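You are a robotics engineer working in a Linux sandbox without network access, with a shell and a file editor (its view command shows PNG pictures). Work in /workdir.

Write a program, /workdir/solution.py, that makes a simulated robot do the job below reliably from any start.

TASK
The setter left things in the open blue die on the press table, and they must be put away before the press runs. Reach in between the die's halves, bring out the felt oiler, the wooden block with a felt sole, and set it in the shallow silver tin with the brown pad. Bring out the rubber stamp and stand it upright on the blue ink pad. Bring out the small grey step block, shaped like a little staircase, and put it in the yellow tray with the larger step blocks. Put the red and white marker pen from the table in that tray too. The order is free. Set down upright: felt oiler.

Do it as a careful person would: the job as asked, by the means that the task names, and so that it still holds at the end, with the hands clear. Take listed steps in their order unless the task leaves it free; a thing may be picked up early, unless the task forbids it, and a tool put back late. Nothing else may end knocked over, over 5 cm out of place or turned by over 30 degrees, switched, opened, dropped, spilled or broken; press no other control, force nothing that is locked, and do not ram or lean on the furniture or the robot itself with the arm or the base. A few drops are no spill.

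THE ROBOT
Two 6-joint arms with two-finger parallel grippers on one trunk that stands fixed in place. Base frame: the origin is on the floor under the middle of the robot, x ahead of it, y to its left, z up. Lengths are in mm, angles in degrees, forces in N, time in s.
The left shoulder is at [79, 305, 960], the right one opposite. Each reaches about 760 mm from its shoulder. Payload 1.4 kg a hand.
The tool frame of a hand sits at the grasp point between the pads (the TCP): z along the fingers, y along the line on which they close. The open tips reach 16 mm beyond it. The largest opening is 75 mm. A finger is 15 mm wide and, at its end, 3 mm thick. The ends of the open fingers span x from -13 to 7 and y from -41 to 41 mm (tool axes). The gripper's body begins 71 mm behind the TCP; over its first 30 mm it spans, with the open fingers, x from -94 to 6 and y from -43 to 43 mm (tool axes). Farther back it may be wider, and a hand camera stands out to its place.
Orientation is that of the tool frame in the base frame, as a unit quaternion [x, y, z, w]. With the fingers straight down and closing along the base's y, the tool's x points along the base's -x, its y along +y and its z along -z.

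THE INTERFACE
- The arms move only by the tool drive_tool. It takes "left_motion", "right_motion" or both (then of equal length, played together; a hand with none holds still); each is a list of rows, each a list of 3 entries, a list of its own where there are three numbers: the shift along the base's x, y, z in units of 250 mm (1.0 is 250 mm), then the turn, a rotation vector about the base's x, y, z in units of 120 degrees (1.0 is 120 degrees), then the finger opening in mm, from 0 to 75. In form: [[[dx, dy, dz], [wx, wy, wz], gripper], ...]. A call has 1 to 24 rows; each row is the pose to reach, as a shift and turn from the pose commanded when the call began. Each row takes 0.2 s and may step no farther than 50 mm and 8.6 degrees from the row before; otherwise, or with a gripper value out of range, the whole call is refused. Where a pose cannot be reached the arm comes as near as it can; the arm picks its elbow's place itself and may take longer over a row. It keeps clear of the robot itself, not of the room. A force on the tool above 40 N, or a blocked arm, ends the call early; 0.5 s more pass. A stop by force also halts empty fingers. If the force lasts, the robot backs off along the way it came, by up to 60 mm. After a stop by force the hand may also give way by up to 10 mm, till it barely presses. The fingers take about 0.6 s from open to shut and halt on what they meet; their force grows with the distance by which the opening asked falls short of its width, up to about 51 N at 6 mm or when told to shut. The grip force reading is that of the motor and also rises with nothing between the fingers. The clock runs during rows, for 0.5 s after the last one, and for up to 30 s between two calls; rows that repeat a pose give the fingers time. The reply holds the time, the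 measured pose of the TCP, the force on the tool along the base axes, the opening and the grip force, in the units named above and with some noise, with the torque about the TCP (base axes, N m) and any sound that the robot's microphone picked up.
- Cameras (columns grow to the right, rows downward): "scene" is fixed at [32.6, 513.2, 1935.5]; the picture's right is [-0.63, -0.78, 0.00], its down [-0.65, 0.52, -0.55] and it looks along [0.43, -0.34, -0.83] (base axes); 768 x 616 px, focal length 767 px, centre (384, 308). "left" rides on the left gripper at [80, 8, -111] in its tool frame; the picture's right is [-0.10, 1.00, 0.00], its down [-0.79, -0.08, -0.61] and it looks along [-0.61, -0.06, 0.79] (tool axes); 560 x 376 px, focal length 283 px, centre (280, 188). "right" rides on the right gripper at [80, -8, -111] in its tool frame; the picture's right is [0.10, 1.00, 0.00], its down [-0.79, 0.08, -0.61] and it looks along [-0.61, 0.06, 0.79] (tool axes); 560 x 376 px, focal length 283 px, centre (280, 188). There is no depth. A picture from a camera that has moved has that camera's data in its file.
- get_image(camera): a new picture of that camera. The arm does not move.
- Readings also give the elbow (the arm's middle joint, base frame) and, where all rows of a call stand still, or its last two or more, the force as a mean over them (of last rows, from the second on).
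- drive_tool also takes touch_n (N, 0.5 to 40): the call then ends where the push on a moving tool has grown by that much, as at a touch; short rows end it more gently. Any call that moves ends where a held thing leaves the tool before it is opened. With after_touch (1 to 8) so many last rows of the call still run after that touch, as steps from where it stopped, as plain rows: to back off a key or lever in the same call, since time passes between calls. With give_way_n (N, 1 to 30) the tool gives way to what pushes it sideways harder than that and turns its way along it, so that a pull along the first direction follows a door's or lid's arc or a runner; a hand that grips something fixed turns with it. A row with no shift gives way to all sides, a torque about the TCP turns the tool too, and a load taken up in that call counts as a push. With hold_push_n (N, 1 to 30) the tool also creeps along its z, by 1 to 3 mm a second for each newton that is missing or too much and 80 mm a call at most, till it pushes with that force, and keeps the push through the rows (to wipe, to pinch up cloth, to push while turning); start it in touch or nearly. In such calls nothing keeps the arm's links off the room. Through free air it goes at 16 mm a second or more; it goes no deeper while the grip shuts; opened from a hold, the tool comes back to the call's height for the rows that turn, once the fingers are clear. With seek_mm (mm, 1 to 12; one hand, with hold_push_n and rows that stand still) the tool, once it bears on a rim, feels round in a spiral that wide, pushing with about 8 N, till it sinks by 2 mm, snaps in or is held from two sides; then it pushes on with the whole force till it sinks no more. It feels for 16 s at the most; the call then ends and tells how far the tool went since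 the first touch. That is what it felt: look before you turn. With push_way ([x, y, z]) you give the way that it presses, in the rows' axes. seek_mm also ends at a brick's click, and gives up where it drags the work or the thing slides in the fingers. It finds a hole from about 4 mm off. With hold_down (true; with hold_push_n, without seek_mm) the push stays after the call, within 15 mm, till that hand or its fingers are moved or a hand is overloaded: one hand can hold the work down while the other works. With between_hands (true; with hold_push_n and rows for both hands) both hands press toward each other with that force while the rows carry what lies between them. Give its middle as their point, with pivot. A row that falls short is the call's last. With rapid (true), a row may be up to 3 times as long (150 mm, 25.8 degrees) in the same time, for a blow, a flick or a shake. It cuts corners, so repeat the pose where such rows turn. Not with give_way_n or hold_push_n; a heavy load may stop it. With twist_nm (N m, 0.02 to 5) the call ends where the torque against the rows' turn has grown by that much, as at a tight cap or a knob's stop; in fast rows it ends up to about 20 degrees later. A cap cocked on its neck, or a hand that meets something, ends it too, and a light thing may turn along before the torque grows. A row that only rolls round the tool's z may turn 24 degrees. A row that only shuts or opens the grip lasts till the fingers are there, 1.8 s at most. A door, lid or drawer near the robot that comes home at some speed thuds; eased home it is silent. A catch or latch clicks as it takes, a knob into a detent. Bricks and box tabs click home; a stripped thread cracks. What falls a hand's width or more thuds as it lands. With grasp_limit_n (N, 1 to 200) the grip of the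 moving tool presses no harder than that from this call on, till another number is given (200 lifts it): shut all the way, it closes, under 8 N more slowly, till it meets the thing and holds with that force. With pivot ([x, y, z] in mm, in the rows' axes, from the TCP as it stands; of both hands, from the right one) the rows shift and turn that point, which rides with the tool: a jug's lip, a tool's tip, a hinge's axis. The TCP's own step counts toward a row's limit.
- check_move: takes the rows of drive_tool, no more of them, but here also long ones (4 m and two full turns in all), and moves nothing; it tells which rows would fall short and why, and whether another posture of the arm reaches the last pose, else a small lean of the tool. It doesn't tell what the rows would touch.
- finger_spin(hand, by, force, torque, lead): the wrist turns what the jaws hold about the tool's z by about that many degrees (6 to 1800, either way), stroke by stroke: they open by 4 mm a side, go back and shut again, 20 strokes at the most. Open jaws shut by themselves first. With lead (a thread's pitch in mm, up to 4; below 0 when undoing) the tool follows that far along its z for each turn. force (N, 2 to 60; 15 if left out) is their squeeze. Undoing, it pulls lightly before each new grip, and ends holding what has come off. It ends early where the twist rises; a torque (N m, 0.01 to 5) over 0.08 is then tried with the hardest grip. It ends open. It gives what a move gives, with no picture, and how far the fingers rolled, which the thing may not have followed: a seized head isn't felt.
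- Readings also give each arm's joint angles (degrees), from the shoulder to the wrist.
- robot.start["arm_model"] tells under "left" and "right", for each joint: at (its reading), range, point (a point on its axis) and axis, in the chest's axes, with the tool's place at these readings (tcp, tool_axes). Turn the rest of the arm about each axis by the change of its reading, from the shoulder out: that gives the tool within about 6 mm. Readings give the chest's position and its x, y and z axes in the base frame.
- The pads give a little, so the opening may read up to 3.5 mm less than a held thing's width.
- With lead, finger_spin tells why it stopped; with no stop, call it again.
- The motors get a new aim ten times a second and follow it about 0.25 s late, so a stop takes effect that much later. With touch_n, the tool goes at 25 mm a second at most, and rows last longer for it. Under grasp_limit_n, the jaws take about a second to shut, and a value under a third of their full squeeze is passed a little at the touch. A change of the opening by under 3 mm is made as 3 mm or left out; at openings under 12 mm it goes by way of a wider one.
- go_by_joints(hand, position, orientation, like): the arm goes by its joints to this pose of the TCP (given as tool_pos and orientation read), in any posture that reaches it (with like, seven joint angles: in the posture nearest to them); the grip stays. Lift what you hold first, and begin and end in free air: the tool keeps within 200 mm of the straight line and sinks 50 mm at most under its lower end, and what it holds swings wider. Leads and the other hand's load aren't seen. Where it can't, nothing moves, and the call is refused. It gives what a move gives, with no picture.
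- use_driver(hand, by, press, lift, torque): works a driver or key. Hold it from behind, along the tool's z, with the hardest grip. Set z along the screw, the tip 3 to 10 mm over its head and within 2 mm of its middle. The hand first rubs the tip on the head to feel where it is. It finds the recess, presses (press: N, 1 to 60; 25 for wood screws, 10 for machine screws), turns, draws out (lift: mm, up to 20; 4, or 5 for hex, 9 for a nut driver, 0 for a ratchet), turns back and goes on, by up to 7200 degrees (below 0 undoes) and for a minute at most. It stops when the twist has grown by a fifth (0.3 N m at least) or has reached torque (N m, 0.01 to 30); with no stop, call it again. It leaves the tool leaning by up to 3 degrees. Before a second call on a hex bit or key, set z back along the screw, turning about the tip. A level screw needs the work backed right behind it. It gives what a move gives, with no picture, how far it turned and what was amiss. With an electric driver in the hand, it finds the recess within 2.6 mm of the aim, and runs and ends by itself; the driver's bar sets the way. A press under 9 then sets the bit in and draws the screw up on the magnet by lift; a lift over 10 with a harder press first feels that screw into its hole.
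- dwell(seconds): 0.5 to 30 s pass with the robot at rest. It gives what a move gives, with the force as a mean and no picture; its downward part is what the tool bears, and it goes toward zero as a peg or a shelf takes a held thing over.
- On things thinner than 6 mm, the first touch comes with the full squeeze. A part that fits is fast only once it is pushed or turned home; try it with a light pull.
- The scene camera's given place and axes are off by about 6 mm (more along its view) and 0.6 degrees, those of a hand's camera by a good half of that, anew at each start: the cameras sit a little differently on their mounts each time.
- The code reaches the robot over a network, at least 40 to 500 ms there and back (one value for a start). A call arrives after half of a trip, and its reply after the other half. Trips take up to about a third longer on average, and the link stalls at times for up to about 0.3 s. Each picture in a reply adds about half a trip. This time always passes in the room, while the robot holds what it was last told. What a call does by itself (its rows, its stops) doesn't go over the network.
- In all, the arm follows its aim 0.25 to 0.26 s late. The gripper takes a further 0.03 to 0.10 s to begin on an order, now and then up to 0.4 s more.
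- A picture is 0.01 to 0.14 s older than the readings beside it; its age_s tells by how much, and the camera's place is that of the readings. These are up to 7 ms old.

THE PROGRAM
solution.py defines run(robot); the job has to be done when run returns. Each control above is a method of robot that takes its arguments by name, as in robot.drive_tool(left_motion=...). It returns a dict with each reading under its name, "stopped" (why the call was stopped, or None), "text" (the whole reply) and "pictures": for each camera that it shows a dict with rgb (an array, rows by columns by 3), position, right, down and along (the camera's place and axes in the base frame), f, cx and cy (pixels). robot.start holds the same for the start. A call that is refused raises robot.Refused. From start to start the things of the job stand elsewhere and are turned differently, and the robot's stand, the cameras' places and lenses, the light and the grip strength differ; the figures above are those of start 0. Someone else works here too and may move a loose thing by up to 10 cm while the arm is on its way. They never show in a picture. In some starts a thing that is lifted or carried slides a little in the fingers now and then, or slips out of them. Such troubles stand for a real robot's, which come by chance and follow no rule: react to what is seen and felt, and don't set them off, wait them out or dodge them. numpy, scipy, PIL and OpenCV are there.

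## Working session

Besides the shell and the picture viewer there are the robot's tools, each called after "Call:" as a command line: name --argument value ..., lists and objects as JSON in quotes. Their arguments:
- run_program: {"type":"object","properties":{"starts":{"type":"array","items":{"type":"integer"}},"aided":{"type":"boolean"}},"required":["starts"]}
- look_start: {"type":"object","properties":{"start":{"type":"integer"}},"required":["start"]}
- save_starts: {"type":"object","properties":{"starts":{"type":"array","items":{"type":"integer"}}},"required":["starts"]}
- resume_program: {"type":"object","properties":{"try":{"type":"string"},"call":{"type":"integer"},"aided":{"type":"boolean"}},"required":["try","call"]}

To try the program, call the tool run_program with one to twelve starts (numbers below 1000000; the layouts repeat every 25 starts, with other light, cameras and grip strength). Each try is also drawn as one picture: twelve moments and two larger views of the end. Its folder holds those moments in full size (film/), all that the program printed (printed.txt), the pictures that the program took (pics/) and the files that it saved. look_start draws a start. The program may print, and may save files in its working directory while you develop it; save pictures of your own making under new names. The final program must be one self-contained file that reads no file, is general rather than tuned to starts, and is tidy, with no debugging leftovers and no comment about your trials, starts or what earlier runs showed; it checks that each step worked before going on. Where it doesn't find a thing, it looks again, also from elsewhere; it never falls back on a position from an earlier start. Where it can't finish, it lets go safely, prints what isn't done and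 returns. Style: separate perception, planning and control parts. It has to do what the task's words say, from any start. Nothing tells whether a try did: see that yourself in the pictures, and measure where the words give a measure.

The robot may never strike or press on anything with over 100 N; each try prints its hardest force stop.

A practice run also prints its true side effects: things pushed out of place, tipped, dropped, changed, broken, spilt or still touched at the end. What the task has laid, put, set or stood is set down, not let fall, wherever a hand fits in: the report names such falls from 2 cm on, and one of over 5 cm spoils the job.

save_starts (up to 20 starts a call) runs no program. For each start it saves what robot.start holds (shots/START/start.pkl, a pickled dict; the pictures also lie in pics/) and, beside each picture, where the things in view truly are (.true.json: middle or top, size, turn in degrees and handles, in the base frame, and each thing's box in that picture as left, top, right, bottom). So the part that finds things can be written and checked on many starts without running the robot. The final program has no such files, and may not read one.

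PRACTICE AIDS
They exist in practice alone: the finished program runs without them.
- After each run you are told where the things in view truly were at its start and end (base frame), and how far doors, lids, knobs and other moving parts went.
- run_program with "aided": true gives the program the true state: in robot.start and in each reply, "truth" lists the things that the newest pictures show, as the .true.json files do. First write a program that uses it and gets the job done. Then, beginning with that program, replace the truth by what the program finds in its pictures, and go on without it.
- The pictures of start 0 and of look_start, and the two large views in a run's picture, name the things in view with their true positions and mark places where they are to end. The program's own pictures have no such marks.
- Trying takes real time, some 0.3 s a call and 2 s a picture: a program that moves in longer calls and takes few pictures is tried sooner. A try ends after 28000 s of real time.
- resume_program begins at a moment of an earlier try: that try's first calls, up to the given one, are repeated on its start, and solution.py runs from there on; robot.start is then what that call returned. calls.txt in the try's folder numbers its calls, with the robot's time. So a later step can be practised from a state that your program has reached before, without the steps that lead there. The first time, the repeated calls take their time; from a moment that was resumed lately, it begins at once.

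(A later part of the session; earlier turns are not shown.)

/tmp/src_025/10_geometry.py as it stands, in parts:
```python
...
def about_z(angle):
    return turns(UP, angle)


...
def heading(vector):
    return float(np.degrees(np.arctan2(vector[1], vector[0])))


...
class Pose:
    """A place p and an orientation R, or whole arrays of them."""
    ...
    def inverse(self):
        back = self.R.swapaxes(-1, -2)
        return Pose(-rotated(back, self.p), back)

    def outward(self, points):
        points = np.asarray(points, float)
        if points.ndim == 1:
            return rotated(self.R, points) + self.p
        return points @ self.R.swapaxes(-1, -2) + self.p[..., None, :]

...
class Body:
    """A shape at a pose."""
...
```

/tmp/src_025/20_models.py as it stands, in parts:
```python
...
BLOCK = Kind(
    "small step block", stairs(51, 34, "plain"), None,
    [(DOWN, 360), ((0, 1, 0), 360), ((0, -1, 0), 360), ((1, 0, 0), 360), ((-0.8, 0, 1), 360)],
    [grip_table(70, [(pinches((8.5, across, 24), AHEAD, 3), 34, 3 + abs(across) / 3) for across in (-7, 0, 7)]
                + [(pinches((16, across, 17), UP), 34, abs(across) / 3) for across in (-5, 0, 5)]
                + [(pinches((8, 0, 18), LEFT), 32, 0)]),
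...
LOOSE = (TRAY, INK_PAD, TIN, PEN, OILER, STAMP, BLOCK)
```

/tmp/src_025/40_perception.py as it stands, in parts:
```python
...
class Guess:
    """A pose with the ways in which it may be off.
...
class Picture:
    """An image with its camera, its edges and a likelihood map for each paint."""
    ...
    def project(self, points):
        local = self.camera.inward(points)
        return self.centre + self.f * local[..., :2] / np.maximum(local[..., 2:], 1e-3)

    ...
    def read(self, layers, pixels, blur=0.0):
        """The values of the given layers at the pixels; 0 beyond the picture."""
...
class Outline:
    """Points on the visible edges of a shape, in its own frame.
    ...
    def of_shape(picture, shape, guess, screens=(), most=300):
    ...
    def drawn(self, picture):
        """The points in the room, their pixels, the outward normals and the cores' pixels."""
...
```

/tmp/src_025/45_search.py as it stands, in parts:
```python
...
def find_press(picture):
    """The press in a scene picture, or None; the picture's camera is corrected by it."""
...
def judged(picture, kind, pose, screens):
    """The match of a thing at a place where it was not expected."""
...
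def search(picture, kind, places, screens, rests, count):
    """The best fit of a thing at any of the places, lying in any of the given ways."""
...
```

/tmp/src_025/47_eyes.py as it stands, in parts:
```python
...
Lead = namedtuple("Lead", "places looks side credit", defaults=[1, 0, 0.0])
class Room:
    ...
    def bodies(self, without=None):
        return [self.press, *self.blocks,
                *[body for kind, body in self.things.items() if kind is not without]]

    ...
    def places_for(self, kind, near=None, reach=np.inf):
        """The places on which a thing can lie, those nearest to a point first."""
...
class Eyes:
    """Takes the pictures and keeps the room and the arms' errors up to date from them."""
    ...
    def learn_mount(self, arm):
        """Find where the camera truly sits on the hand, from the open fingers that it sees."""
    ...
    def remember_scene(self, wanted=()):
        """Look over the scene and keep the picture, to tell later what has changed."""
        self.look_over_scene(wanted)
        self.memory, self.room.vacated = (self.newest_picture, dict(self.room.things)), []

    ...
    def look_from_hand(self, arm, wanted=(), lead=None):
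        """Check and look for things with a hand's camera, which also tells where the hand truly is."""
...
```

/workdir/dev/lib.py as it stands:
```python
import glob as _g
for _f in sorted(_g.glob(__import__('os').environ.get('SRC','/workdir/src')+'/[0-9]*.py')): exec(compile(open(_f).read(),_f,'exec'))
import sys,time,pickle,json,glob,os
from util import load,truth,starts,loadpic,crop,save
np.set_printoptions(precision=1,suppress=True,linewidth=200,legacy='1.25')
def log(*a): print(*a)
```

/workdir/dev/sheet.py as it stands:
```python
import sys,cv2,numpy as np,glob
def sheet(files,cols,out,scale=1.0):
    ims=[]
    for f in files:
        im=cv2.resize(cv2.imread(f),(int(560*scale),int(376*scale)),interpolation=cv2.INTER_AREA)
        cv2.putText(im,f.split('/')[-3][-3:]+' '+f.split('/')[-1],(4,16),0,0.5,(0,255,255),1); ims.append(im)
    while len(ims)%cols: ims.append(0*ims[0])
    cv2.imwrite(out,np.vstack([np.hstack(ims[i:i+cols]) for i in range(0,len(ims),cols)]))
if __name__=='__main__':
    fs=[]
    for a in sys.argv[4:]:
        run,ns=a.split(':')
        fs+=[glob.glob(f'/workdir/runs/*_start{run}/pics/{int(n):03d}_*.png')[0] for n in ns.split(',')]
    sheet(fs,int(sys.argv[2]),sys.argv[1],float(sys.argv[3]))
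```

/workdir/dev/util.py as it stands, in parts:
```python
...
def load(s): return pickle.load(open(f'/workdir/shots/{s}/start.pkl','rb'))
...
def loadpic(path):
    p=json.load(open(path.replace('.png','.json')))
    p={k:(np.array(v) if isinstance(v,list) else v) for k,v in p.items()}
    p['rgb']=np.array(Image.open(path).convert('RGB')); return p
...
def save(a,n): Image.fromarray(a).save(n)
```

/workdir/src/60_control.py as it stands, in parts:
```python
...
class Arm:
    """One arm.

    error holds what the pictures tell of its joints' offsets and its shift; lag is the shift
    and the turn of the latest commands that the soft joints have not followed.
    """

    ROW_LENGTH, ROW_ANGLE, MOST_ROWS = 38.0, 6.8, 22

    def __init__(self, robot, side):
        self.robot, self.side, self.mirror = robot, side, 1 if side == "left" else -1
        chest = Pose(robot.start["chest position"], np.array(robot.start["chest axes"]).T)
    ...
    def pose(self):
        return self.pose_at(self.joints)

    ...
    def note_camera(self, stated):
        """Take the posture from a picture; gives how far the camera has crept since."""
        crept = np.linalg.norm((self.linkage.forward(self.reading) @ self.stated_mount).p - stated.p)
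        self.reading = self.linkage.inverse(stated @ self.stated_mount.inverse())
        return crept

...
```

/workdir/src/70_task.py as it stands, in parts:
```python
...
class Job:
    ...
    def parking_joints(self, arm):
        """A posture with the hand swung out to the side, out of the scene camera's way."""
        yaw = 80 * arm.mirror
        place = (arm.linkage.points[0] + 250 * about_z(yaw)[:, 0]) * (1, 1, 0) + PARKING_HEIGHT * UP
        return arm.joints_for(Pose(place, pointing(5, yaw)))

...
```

```bash
cd /workdir/dev; cat > r321.py <<'E'
from lib import *
import lib
class R:
    def __init__(s,d): s.start=d
class Rob:
    def get_image(s,camera): return dict(pictures={camera:s.d})
def pic(run,n): return loadpic(glob.glob(f'{run}/pics/{n:03d}_*.png')[0])
def setup(run,s,mounts,scene):
    d=load(s); arms=[Arm(R(d),h) for h in('left','right')]; rob=Rob(); eyes=Eyes(rob,arms)
    for a in arms:
        sm=a.pose.inverse()@Picture(d['pictures'][a.side]).camera; a.rest=lambda t:None
        for n in mounts[a.side]:
            rob.d=pic(run,n); a.stated_mount=sm; a.note_camera(Picture(rob.d).camera); eyes.learn_mount(a)
        job=Job.__new__(Job); a.reading=job.parking_joints(a); a.last_seen=a.reading
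    rob.d=pic(run,scene); eyes.find_press(); rob.d=pic(run,scene+1); eyes.remember_scene([k for k in LOOSE if k.key])
    return rob,eyes,arms
G=lib.__dict__; P={}
G['trace']=lambda p,rm,a,reg,seen: P.update(p=p)
if __name__=='__main__':
    run='/workdir/runs/027_start321'
    rob,eyes,arms=setup(run,321,dict(left=[2],right=[6,10]),11); room=eyes.room; a=arms[1]; print(room.press.pose.p,heading(room.press.pose.R[:,0]),a.mount_quality)
    true=room.press.pose@Pose([90,-110,210],about_z(-90)); out=[]
    for n in (16,19,21,24,27,44,103,106,109):
        print('==',n); rob.d=pic(run,n); room.things.pop(BLOCK,None)
        seen=eyes.look_from_hand(a,[BLOCK],Lead(room.places_for(BLOCK,room.press.pose.outward([95,-100,210]),200)))
        p=P['p']
        if BLOCK in seen: r=room.press.pose.inverse()@seen[BLOCK].pose; print('FOUND',r.p,heading(r.R[:,0]),seen[BLOCK].quality)
        m=judged(p,BLOCK,true,room.bodies(BLOCK)); 
        if m.pose: r=room.press.pose.inverse()@m.pose; print('TRUE',r.p,heading(r.R[:,0]),m.quality,m.share,m.rise,'grain',p.grain)
        im=cv2.resize(((rob.d['rgb']/255.)**.7*255).astype(np.uint8),None,fx=4,fy=4,interpolation=cv2.INTER_CUBIC)
        for b,c in [(room.press,(255,160,0)),(Body(BLOCK,true),(0,255,0))]+([(room.things[BLOCK],(255,0,255))] if BLOCK in room.things else []):
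            o=Outline.of_shape(p,b.shape,Guess(b.pose),[] if b is room.press else [room.press],most=900)
            if len(o):
                for u in o.drawn(p)[1]: cv2.circle(im,tuple(((u+.5)*4).astype(int)),1,c,-1)
        u=(p.project(true.p)*4).astype(int)+400; im=np.pad(im,((400,400),(400,400),(0,0)))
        out.append(np.ascontiguousarray(im[u[1]-150:u[1]+250,u[0]-280:u[0]+280][::-1,::-1])); cv2.putText(out[-1],str(n),(5,18),0,.6,(255,255,0))
    save(np.vstack([np.hstack(out[i:i+3]) for i in (0,3,6)]),'a.png')
E
export OMP_NUM_THREADS=1 OPENBLAS_NUM_THREADS=1; timeout 550 python r321.py
```

```text
mount left [-0.2  2.6 -3.9 -0.  -0.  -0. ] 0.78
mount right [-1.2  1.   0.9  0.  -0.  -0. ] 0.67
mount right [-1.1  1.   0.7  0.  -0.1 -0.1] 0.67
  miss yellow tray 0.0 0.0
  see yellow tray 0.92 1.0
  miss ink pad 0.0 0.0
  see ink pad 0.91 1.0
  miss oil tin 0.0 0.0
  see oil tin 0.94 1.0
  miss marker pen 0.0 0.0
  see marker pen 0.95 1.0
  miss felt oiler 0.0 0.0
  see felt oiler 0.81 0.9
  miss rubber stamp 0.0 0.0
  see rubber stamp 0.83 1.0
  large 0.86 1.0
  large 0.83 1.0
  large 0.7 0.8
  large 0.47 0.85
[605.4 -73.6 900. ] 0.4400638517083608 0.6696872945567414
== 16
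  register 0.64 298 [-0.6 -0.1 -0.5  0.9 -1.6 -0.8  7.6 -4.4  2.5]
  see felt oiler 0.71 1.0
  see rubber stamp 0.76 1.0
  miss small step block 0.0 0.0
  see small step block 0.71 1.0
FOUND [  91.4 -110.6  210. ] -87.41895775623624 0.7112243329858203
TRUE [  90.5 -110.8  210. ] -87.38718505474142 0.6903023102578258 1.0 -0.09880492802806468 grain 0.07596050219269856
== 19
  register 0.53 243 [ 0.2  0.   0.  -0.1  0.2 -0.1  0.4 -0.5 -0.4]
  see felt oiler 0.76 0.98
  see rubber stamp 0.67 0.97
  miss small step block 0.0 0.0
  see small step block 0.65 0.96
FOUND [  76.  -136.5  210. ] -144.62038808031127 0.6465934607040553
TRUE [  91.7 -109.6  210. ] -90.74170403481274 0.4625627995452159 0.9784688995215312 -0.6321812116967847 grain 0.08057951062007214
== 21
  register 0.61 242 [ 0.1 -0.1 -0.   0.1 -0.  -0.  -0.1 -0.1  0.2]
  see felt oiler 0.8 1.0
  see rubber stamp 0.74 1.0
  miss small step block 0.0 0.0
  see small step block 0.78 1.0
FOUND [  94.1 -110.8  210. ] -91.1689760477882 0.7770761780883264
TRUE [  92.6 -110.9  210. ] -91.61026873626396 0.7475407643505794 1.0 0.3569185547872044 grain 0.0669123589295489
== 24
  register 0.53 232 [-0.   0.  -0.1 -0.1  0.2  0.1  0.2 -0.2  0. ]
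  see felt oiler 0.75 1.0
  see rubber stamp 0.69 1.0
  miss small step block 0.0 0.0
  see small step block 0.63 0.96
FOUND [  76.7 -135.3  210. ] -144.44722951618039 0.6304290641878829
TRUE [  90.8 -109.4  210. ] -89.78965676848644 0.4860523167053871 0.9785202863961814 -0.4731279694495904 grain 0.08238320545222197
== 27
  register 0.58 205 [ 0.1 -0.   0.1  0.2 -0.2  0.   0.2 -0.2  0.1]
  see felt oiler 0.78 1.0
  see rubber stamp 0.77 0.94
  miss small step block 0.0 0.0
  see small step block 0.72 1.0
FOUND [  89.4 -110.3  210. ] -93.61774089111277 0.7193322278239487
TRUE [  91.4 -110.7  210. ] -91.52293431701047 0.7534005405602604 1.0 0.05190139465388418 grain 0.06994179516481502
== 44
  register 0.62 243 [-0.1  0.1 -0.  -0.1  0.1  0.1 -0.1 -0.4 -0.1]
  see felt oiler 0.72 1.0
  see rubber stamp 0.53 0.44
  miss small step block 0.0 0.0
  see small step block 0.62 1.0
TRUE [  94.6 -109.8  210. ] -88.9733748953142 0.6172938886226269 1.0 -1.1417385080675295 grain 0.07029679242159133
== 103
  register 0.51 237 [ 0.  -0.1  0.   0.   0.1 -0.  -0.1  0.2 -0.1]
  see felt oiler 0.75 0.99
  see rubber stamp 0.73 1.0
  miss small step block 0.0 0.0
  see small step block 0.51 0.97
TRUE [  92.2 -108.7  210. ] -90.3165416855693 0.48989135081137275 0.9785202863961814 -0.5369849290272358 grain 0.08105081023284168
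== 106
  register 0.61 267 [-0.1 -0.1  0.  -0.  -0.1  0.2  0.  -0.3 -0.1]
  see felt oiler 0.68 1.0
  see rubber stamp 0.74 0.87
  miss small step block 0.0 0.0
  see small step block 0.73 1.0
FOUND [  92.9 -109.5  210. ] -84.08142258650295 0.7335276265763009
TRUE [  94.  -108.7  210. ] -87.88844677679536 0.7077963449838185 1.0 -0.3966732958391723 grain 0.07757710696399499
== 109
  register 0.61 260 [ 0.2 -0.2  0.6 -0.3 -0.   0.1 -0.4 -0.7  0. ]
  see felt oiler 0.75 0.96
  see rubber stamp 0.77 1.0
  miss small step block 0.0 0.0
  see small step block 0.79 1.0
FOUND [  89.3 -110.5  210. ] -86.91436292242344 0.7937611800430593
TRUE [  90.8 -110.5  210. ] -87.70272748519635 0.7452301692368339 1.0 -0.14207815798129525 grain 0.0781438588685768
```

View /workdir/dev/a.png

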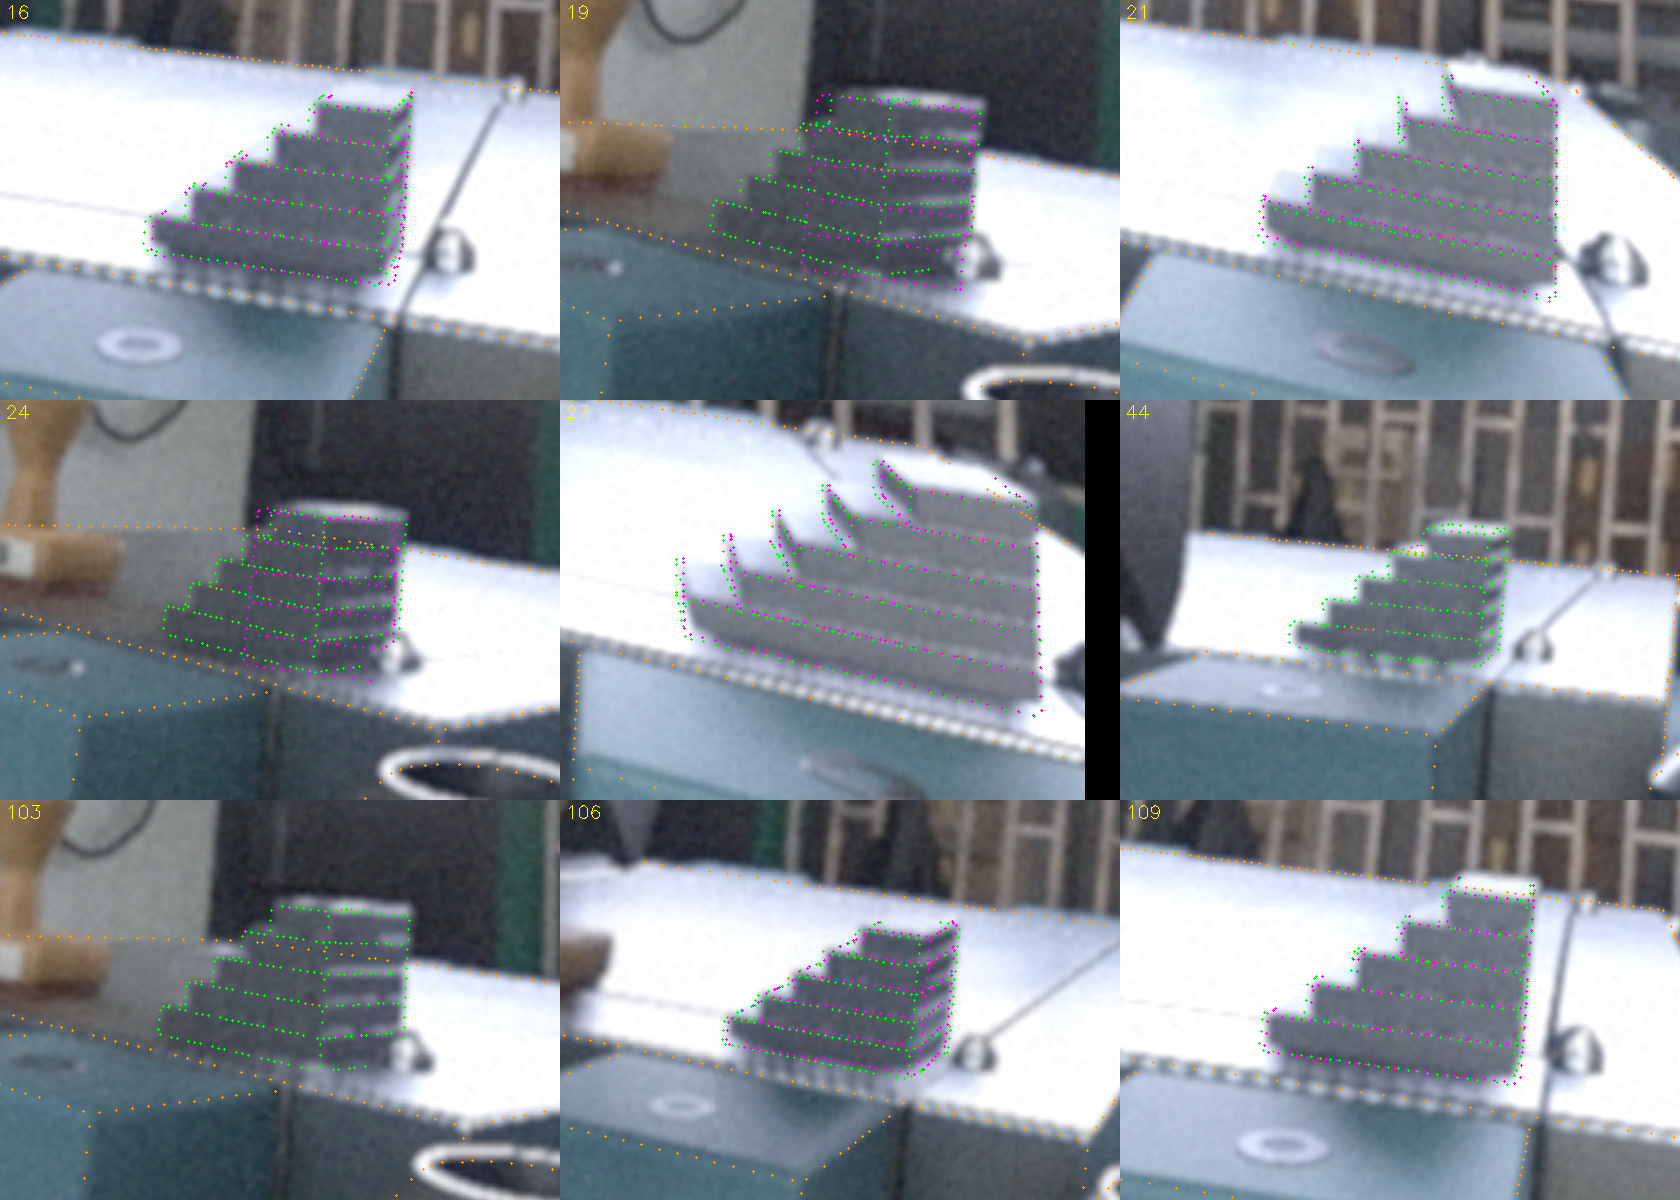

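```bash
cd /workdir; cat > dev/bq.py <<'E'
import glob,re
for f in sorted(glob.glob('/workdir/runs/02[0-5]_start*/log.txt')+glob.glob('/workdir/runs/019_start*/log.txt')):
    L=open(f).read().split('\n'); out=[]; q=None; miss=False
    for l in L:
        if 'miss small step' in l: miss=True
        m=re.search(r'see small step block ([\d.-]+) ([\d.]+)',l)
        if m: q=m.group(1)
        if ' view ' in l:
            m=re.search(r"\('block', \[([^\]]*)\]",l)
            out.append(('S' if miss else '')+f"{q}"+('@'+m.group(1).replace('.0','').replace(' ','') if m else '')); q=None; miss=False
        if 'SETBACK' in l: out.append('!')
        if 'grip small step block tool' in l: break
    print(f.split('/')[-2],' '.join(out)[:230])
E
python dev/bq.py
```

```text
019_start105 S0.84@752,181,1127 0.85@750,181,1127 0.88@753,181,1127
019_start109 S0.57 S0.66@740,-332,1127 0.72@729,-326,1127 S0.62 ! S0.72@736,-333,1127 0.72@746,-336,1127 0.67@740,-333,1127 0.65@740,-333,1127
019_start110 S0.75@729,-334,1127 0.79@728,-336,1127 0.71@726,-335,1127 0.79@726,-335,1127
019_start112 S0.82@701,12,1127 0.7@698,13,1127 0.65@695,13,1127
019_start113 S0.7@738,-332,1127 0.74@742,-329,1127 0.76@735,-332,1127 0.77@734,-333,1127
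019_start114 S0.7@700,21,1127 0.63@701,25,1127 0.76@696,23,1127 S0.0 ! S0.64@700,23,1127 0.75@698,21,1127 S0.0 ! S0.73@700,24,1127 0.75@699,21,1127 S0.0 ! S0.66@701,24,1127 0.74@699,21,1127 0.65@696,23,1127 0.68@698,22,1127
020_start116 S0.76@704,23,1127 0.76@703,24,1127 0.74@701,23,1127
020_start119 S0.84@692,22,1127 0.87@692,23,1127 ! 0.81@692,23,1127 0.77@693,23,1127
020_start122 S0.87@695,-180,1127 0.82@694,-180,1127 0.96@693,-181,1127
020_start123 S0.91@735,162,1127 0.85@732,163,1127 0.71@730,163,1127
020_start124 S0.81@689,21,1127 0.88@684,21,1127 0.87@686,22,1127
020_start130 S0.97@746,151,1127 0.84@747,151,1127 0.85@743,150,1127
020_start134 S0.68@746,-328,1127 0.83@746,-329,1127 0.76@742,-328,1127 0.7@741,-329,1127
020_start138 S0.81@753,-319,1127 0.75@748,-320,1127 0.74@749,-320,1127
021_start200 S0.88@748,169,1127 0.78@745,169,1127 0.82@745,169,1127
021_start201 S0.74@747,174,1127 0.72@741,175,1127 0.67@741,176,1127 0.8@740,176,1127
021_start202 S0.84@697,31,1127 0.75@698,32,1127 0.75@694,32,1127
021_start203 S0.86@694,14,1127 0.99@689,15,1127 0.92@690,15,1127
021_start204 S0.88@747,-326,1127 0.76@748,-325,1127 0.73@749,-326,1127
021_start207 S0.73@742,-336,1127 0.83@745,-334,1127 0.78@741,-335,1127 0.82@740,-335,1127
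021_start208 S0.77@729,-338,1127 0.75@728,-338,1127 0.75@730,-339,1127
021_start210 S0.76@759,-326,1127 0.8@757,-327,1127 0.76@755,-327,1127 0.67@752,-332,1127
021_start211 S0.72@695,-182,1127 0.75@698,-181,1127 0.71@697,-182,1127 0.68@699,-183,1127
021_start212 S0.78@694,6,1127 0.67@692,5,1127 S0.0 ! S0.83@693,7,1127 S0.0 ! S0.81@698,9,1127 0.67@693,7,1127 S0.12 ! S0.77@698,10,1127 0.71@691,6,1127 S0.0 ! S0.76@695,7,1127 0.83@694,6,1127 0.75@693,6,1127 S0.0 ! S0.78@698,9,1127 0.7@693,6,1
021_start215 S0.69@688,-82,1127 0.81@693,-84,1127 0.76@688,-82,1127 0.8@688,-82,1127
021_start217 S0.81@692,70,1127 0.73@697,70,1127 0.73@698,70,1127 ! S0.0 ! S0.66@769,141,1127 S0.47 S0.27 S0.65@721,433,1075 0.66@715,455,1075 S0.57 !
022_start225 S0.87@749,159,1127 0.93@744,159,1127 0.85@744,160,1127
022_start226 S0.83@756,176,1125 0.85@753,178,1125 0.82@741,179,1125
022_start227 S0.85@686,18,1127 0.83@687,18,1127 0.8@688,17,1127
022_start228 S0.89@702,24,1127 0.9@698,25,1127 0.92@701,25,1127
022_start229 S0.78@740,-329,1127 0.79@739,-329,1127 0.83@740,-329,1127
022_start232 S0.84@741,-332,1127 0.88@740,-332,1127 1.01@742,-332,1127
022_start233 S0.81@731,-329,1127 0.79@732,-330,1127 0.88@732,-330,1127
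022_start237 S0.74@692,17,1127 0.84@689,20,1127 0.93@686,19,1127 0.82@686,19,1127
023_start235 S0.69@830,-458,1076 0.51 S0.8@747,-341,1127 0.8@744,-343,1127 0.76@745,-343,1127
023_start236 S0.78@693,-192,1127 0.84@691,-192,1127 0.84@690,-193,1127
023_start239 S0.8@694,17,1127 0.85@691,16,1127 0.74@692,16,1127
023_start240 S0.71@692,-86,1127 0.81@697,-89,1127 0.78@693,-86,1127 0.83@691,-86,1127
023_start242 S0.95@697,61,1125 0.84@708,63,1125 ! 0.83@685,64,1125 ! 0.82@699,64,1125 ! 0.85@687,64,1125 0.84@684,64,1125
023_start243 S0.82@691,-35,1127 0.85@688,-36,1127 0.82@684,-38,1127
023_start245 S0.8@741,163,1127 0.87@737,164,1127 0.77@735,164,1127
023_start246 S0.69@679,-184,1127 0.63@683,-181,1127 0.7@680,-184,1127 0.81@680,-184,1127
024_start0 S0.84@12,-3,0 0.88@8,-3,0 0.85@7,-2,0
024_start11 S0.9@3,-7,0 0.83@5,-7,0 0.93@4,-7,0
024_start15 S0.8@6,3,0 0.83@6,3,0 0.76@2,3,0
024_start2 S0.83@7,0,0 0.77@3,2,0 0.8@4,1,0
024_start246 S0.75@-11,1,0 0.63@-7,2,0 0.73@-10,0,0 0.82@-9,1,0
024_start4 S0.82@2,-3,0 0.77@1,-4,0 0.88@4,-4,0
025_start300 S0.87@742,162,1127 0.91@738,163,1127 0.97@737,163,1127
025_start301 S0.72@742,168,1127 0.78@741,168,1127 0.72@743,169,1127 0.71@743,168,1127
025_start302 S0.75@694,23,1127 0.79@694,28,1127 0.9@688,25,1127 0.75@685,25,1127
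025_start303 S0.76@666,12,1127 0.84@661,14,1127 0.86@661,14,1127
025_start304 S0.88@732,-331,1125 0.9@740,-331,1125 0.96@723,-333,1125
025_start305 S0.77@745,171,1127 0.78@744,171,1127 0.79@746,171,1127
025_start307 S0.69@730,-332,1127 0.81@736,-330,1127 0.79@732,-332,1127 0.88@731,-333,1127
```

```bash
cd /workdir; grep -h -o "slipped.*" runs/0{19,20,21,22,23,25,26,27}*/printed.txt | wc -l; grep "slipped" runs/0{1,2}*/printed.txt | grep -v 024_ | cut -c1-120; for f in $(grep -l "slipped" runs/0{19,20,21,22,23,25}*/log.txt); do echo $f; grep -n -E "grip (small|felt|rubber|marker).* tool|SETBACK" $f | cut -c1-140; n=$(grep -n slipped $f | head -1 | cut -d: -f1); sed -n "$((n-7)),$((n))p" $f | cut -c1-150; done; cat dev/dr.py; cat dev/drop2.py
```

```text
5
runs/011_start2/printed.txt:Trying again: the small step block slipped out of the fingers.
runs/011_start2/printed.txt:Trying again: the small step block slipped out of the fingers.
runs/011_start2/printed.txt:Trying again: the small step block slipped out of the fingers.
runs/011_start2/printed.txt:Trying again: the small step block slipped out of the fingers.
runs/011_start2/printed.txt:Trying again: the small step block slipped out of the fingers.
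runs/011_start2/printed.txt:Trying again: the small step block slipped out of the fingers.
runs/011_start2/printed.txt:Trying again: the small step block slipped out of the fingers.
runs/011_start2/printed.txt:Trying again: the small step block slipped out of the fingers.
runs/011_start2/printed.txt:Trying again: the small step block slipped out of the fingers.
runs/011_start2/printed.txt:Trying again: the small step block slipped out of the fingers.
runs/011_start2/printed.txt:Trying again: the small step block slipped out of the fingers.
runs/011_start2/printed.txt:Trying again: the small step block slipped out of the fingers.
runs/011_start2/printed.txt:Trying again: the small step block slipped out of the fingers.
runs/011_start2/printed.txt:Trying again: the small step block slipped out of the fingers.
runs/011_start2/printed.txt:Trying again: the small step block slipped out of the fingers.
runs/011_start2/printed.txt:Trying again: the small step block slipped out of the fingers.
runs/011_start2/printed.txt:Trying again: the small step block slipped out of the fingers.
runs/011_start2/printed.txt:Trying again: the small step block slipped out of the fingers.
runs/011_start2/printed.txt:Trying again: the small step block slipped out of the fingers.
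runs/011_start2/printed.txt:Trying again: the small step block slipped out of the fingers.
runs/011_start2/printed.txt:Trying again: the small step block slipped out of the fingers.
runs/011_start2/printed.txt:Trying again: the small step block slipped out of the fingers.
runs/011_start2/printed.txt:Trying again: the small step block slipped out of the fingers.
runs/011_start2/printed.txt:Trying again: the small step block slipped out of the fingers.
runs/011_start2/printed.txt:Trying again: the small step block slipped out of the fingers.
runs/011_start2/printed.txt:Trying again: the small step block slipped out of the fingers.
runs/011_start2/printed.txt:Trying again: the small step block slipped out of the fingers.
runs/011_start2/printed.txt:    raise Dropped(f"the {self.held.shape.name} slipped out of the fingers")
runs/011_start2/printed.txt:<run_path>.Dropped: the small step block slipped out of the fingers
runs/012_start2/printed.txt:Setback: the small step block slipped out of the fingers.
runs/012_start2/printed.txt:Setback: the small step block slipped out of the fingers.
runs/016_start17/printed.txt:Setback: the small step block slipped out of the fingers.
runs/016_start8/printed.txt:Setback: the small step block slipped out of the fingers.
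runs/018_start17/printed.txt:Setback: the small step block slipped out of the fingers.
runs/018_start17/printed.txt:Setback: the small step block slipped out of the fingers.
runs/018_start17/printed.txt:Setback: the felt oiler slipped out of the fingers.
runs/018_start17/printed.txt:Setback: the rubber stamp slipped out of the fingers.
runs/018_start8/printed.txt:Setback: the small step block slipped out of the fingers.
runs/018_start8/printed.txt:Setback: the small step block slipped out of the fingers.
runs/018_start8/printed.txt:Setback: the felt oiler slipped out of the fingers.
runs/018_start8/printed.txt:Setback: the rubber stamp slipped out of the fingers.
runs/022_start233/printed.txt:Setback: the felt oiler slipped out of the fingers.
runs/023_start246/printed.txt:Setback: the small step block slipped out of the fingers.
runs/023_start246/printed.txt:Setback: the small step block slipped out of the fingers.
runs/026_start312/printed.txt:Setback: the small step block slipped out of the fingers.
runs/026_start314/printed.txt:Setback: the small step block slipped out of the fingers.
runs/022_start233/log.txt
58:[25 94s]   grip small step block tool [ 726.1 -338.7 1135.8] true None force [-6.7  0.9 -2. ]
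137:[60 179s]   grip marker pen tool [ 537.1 -158.5  923.6] true None force [ 1.7 -0.5  8.1]
208:[93 268s]   grip felt oiler tool [ 730.8 -116.9 1145.1] true None force [-8.3 -2.6 -2.1]
215:[98 276s] SETBACK the felt oiler slipped out of the fingers
256:[117 324s]   grip felt oiler tool [ 693.4 -122.7 1130.3] true None force [5.9 2.  2.2]
322:[150 396s]   grip felt oiler tool [396.5 202.4 925.2] true None force [-0.4 -0.2  1.9]
396:[185 472s]   grip rubber stamp tool [ 729.9 -218.2 1172.7] true None force [-0.7  0.2  2.4]
456:[215 533s]   grip rubber stamp tool [ 404.6 -721.8  956.5] true None force [-4.7  4.4 -2.2]
[93 268s]   grip felt oiler tool [ 730.8 -116.9 1145.1] true None force [-8.3 -2.6 -2.1]
[94 270s]     d r 3 [ 731.5 -115.8 1143.5] 85 F [-3.4 -1.1  0. ] gap 59.4 
[94 270s]   gap 59.4 60
[95 272s]     d r 6 [ 731.4 -115.1 1145.7] 86 F [8.  3.1 1.9] gap 59.4 
[96 274s]     d r 5 [ 726.5 -115.8 1159.5] 87 F [-2.2 -1.1 -3.2] gap 59.4 
[97 276s]     d r 7 [ 673.7 -119.7 1173.9] 80 F [7.1 2.9 3.6] gap 33.2 
[97 276s]   ! stopped in row 7 (right hand): the held thing left the tool; the commanded pose is now the measured one None []
[98 276s] SETBACK the felt oiler slipped out of the fingers
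runs/023_start246/log.txt
60:[23 86s]   grip small step block tool [ 675.2 -192.8 1134.7] true None force [ 1.1 -0.2  1.6]
71:[32 99s] SETBACK the small step block slipped out of the fingers
113:[50 145s]   grip small step block tool [ 615.1 -192.1 1132.3] true None force [-0.7  0.3  0.8]
127:[60 165s] SETBACK the small step block slipped out of the fingers
157:[71 208s] SETBACK no grip brings the small step block to the yellow tray
205:[87 347s] SETBACK no grip brings the small step block to the yellow tray
233:[96 394s] SETBACK no grip brings the small step block to the yellow tray
280:[112 531s] SETBACK no grip brings the small step block to the yellow tray
327:[129 646s] SETBACK no grip brings the small step block to the yellow tray
372:[145 768s] SETBACK no grip brings the small step block to the yellow tray
460:[179 946s]   grip marker pen tool [519.8 -12.5 925.2] true None force [1.8 0.5 7.4]
542:[217 1047s]   grip felt oiler tool [ 677.3   30.2 1142.1] true None force [-3.3  2.5 -0.8]
598:[246 1115s]   grip felt oiler tool [345.7 524.4 921.6] true None force [ 0.5  0.3 -1. ]
668:[280 1198s]   grip rubber stamp tool [ 681.4  -73.3 1168.5] true None force [ 0.9  1.2 -1.5]
725:[310 1268s]   grip rubber stamp tool [ 383.2 -575.7  956.9] true None force [0.8 0.4 2.6]
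[26 91s]     d r 5 [ 670.9 -193.  1135.4] 87 F [ 6.9  1.2 -1.6] gap 33.7 
[27 92s]     d r 5 [ 666.5 -193.2 1135.9] 86 F [-0.1 -1.  -3.7] gap 33.7 
[28 94s]     d r 5 [ 663.8 -193.  1137.3] 84 F [-0.5 -0.8 -5.5] gap 33.7 
[29 96s]     d r 5 [ 661.2 -192.5 1139.3] 83 F [-0.5 -0.1 -5. ] gap 33.7 
[30 97s]     d r 5 [ 659.3 -193.  1150.8] 83 F [ 0.2 -1.4 -5.1] gap 33.7 
[31 99s]     d r 7 [ 611.4 -197.1 1204.6] 83 F [ 0.4 -0.6 -1. ] gap 0.0 
[31 99s]   ! stopped in row 6 (right hand): the held thing left the tool; the commanded pose is now the measured one None []
[32 99s] SETBACK the small step block slipped out of the fingers
# how often a dropped thing can be gripped again
from tp import *
def samples(s,kind,n):
    room,arms,pl=setup(s); rng=np.random.default_rng(s); out=[]
    if HOMES[kind] not in room.things or kind not in room.things: return room,arms,pl,out
    a=room.things[kind].pose.p.copy(); a[0]=room.press.pose.p[0]-15; b=room.things[HOMES[kind]].pose.p
    others=room.bodies(kind)
    for _ in range(200):
        p=a+(b-a)*rng.random()+rng.normal(size=3)*25; p[2]=900
        rest=kind.rests[rng.integers(len(kind.rests))][0]
        body=Body(kind,Pose(p,about_z(rng.random()*360))@rest)
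        pts=body.pose.outward(kind.skin); pts[:,2]=np.maximum(pts[:,2],902)
        if min(o.distance(pts).min() for o in others)<0.5 or any(over(body.middle,o) for o in others[1:]): continue
        out.append(body)
        if len(out)>=n: break
    return room,arms,pl,out
if __name__=='__main__':
    kind=eval(sys.argv[1]); n=int(sys.argv[2]); T=[]
    for s in [s for s in range(25) if s!=6]:
        room,arms,pl,B=samples(s,kind,n); row=''
        for b in B:
            room.things[kind]=b
            t=next((i for i,g in enumerate(kind.grips) if any(pl.picks(a,b,g,1) for a in arms)),9); T.append(t); row+=str(t)
        print(s,room.press.pose.p.round(),room.things[HOMES[kind]].pose.p.round() if B else '',row,flush=True)
    print(np.bincount(T)/len(T))
# practice only: let things go early in a carry, to exercise the recovery
_DROPS = {BLOCK: 1, PEN: 0, OILER: 0, STAMP: 1}
_travel, _drive0, _put_away = Job.travel, Arm._drive, Job.put_away
_rng = np.random.default_rng()
def travel(self, arm, joints):
    arm.doomed = bool(arm.held and _DROPS[arm.held.shape] > 0)
    try: _travel(self, arm, joints)
    finally: arm.doomed = False
def _drive(self, shifts, spins, **options):
    if getattr(self, "doomed", False) and len(shifts) >= 9:
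        self.doomed = False; _DROPS[self.held.shape] -= 1
        k = int(_rng.integers(3, 7)); gap = min(75, self.gap + 14)
        rows = [[(a / 250).tolist(), (b / 120).tolist(), 0.0 if i < k - 1 else gap] for i, (a, b) in enumerate(zip(shifts[:k + 3], spins))]
        self._note(self.robot.drive_tool(**{f"{self.side}_motion": rows}))
        log("DROP", self.held.shape.name, k, len(shifts), self.pose.p)
        return _drive0(self, np.zeros((3, 3)), np.zeros((3, 3)))
    return _drive0(self, shifts, spins, **options)
Job.travel, Arm._drive = travel, _drive
CARRIED = (BLOCK, STAMP)
_LIMIT = 1500
```

```bash
cd /workdir; md5sum solution.py runs/026_start308/solution.py runs/027_start323/solution.py; grep -n -E "open\(|log\(|truth|trace\(|record\(" solution.py; ls runs/026_start312/pics | grep png | head -24 | tr '\n' ' '; echo; ls runs/026_start314/pics | grep png | head -24 | tr '\n' ' '
python - <<'E'
import glob,sys
sys.path.insert(0,'/workdir/dev')
from sheet import sheet
fs=[]
for r,t in (('026_start312',None),('026_start314',None)):
    P=sorted(f for f in glob.glob(f'/workdir/runs/{r}/pics/*.png') if not f.split('/')[-1].startswith('000'))
    k=[i for i,f in enumerate(P) if 'scene' in f][2]
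    fs+=[f for f in P[k:] if 'scene' not in f][:3]
sheet(fs,3,'/workdir/dev/a.png',0.9)
E
```

```text
7bc20b3a8acef5b5fea7fd84151f5150  solution.py
7bc20b3a8acef5b5fea7fd84151f5150  runs/026_start308/solution.py
7bc20b3a8acef5b5fea7fd84151f5150  runs/027_start323/solution.py
662:        logs = blurred(np.log(np.float32(self.rgb) + 8), 0.7)
750:        difference = np.log((blurred(self.rgb, 1.2) + 20) / (blurred(earlier.rgb, 1.2) + 20))
000_left.png 000_right.png 000_scene.png 002_left.png 006_right.png 010_right.png 011_scene.png 012_scene.png 016_left.png 024_right.png 025_right.png 029_right.png 055_scene.png 056_scene.png 060_left.png 063_left.png 064_left.png 066_left.png 067_left.png 081_left.png 094_left.png 097_scene.png 101_left.png 102_left.png 
000_left.png 000_right.png 000_scene.png 002_left.png 006_right.png 010_right.png 011_scene.png 012_scene.png 016_left.png 023_right.png 030_left.png 031_left.png 034_left.png 055_scene.png 056_scene.png 060_left.png 063_left.png 065_left.png 082_left.png 085_left.png 087_left.png 090_left.png 102_left.png 106_scene.png 
```

View /workdir/dev/a.png

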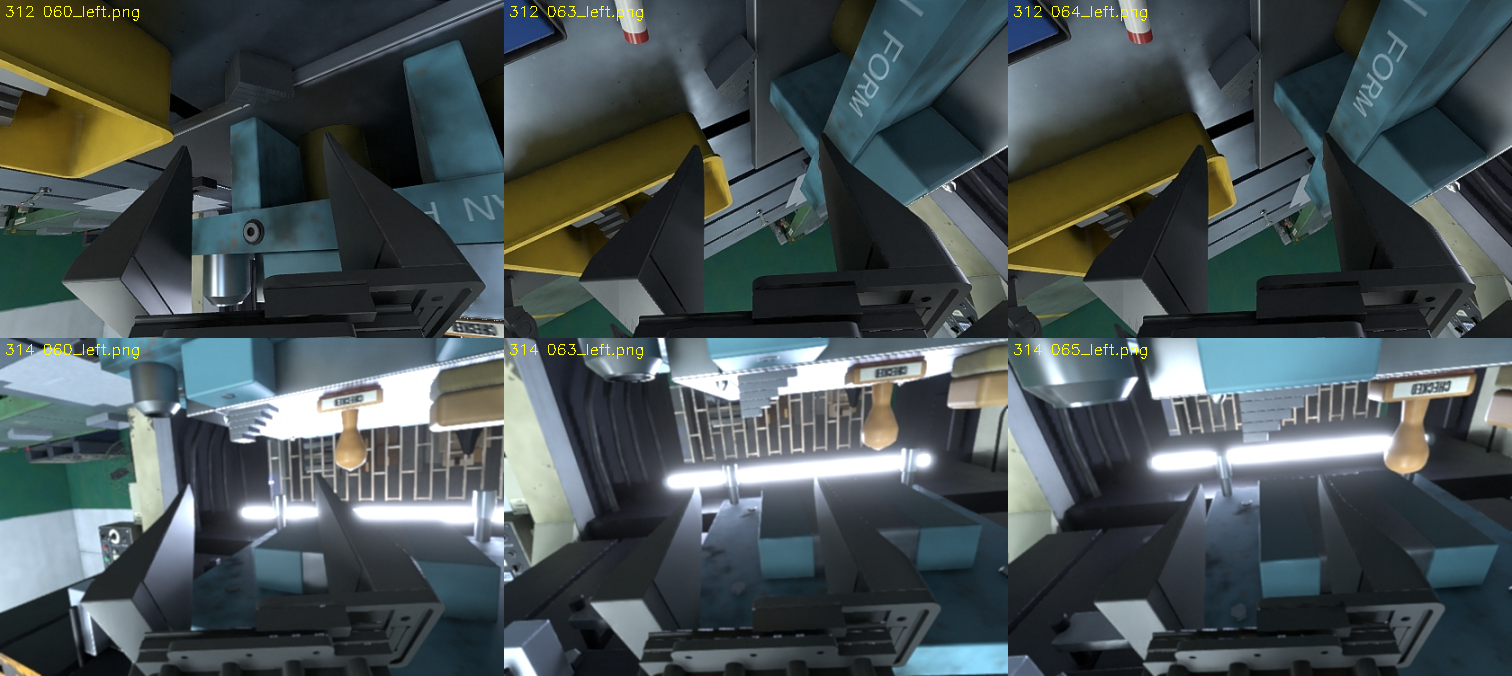

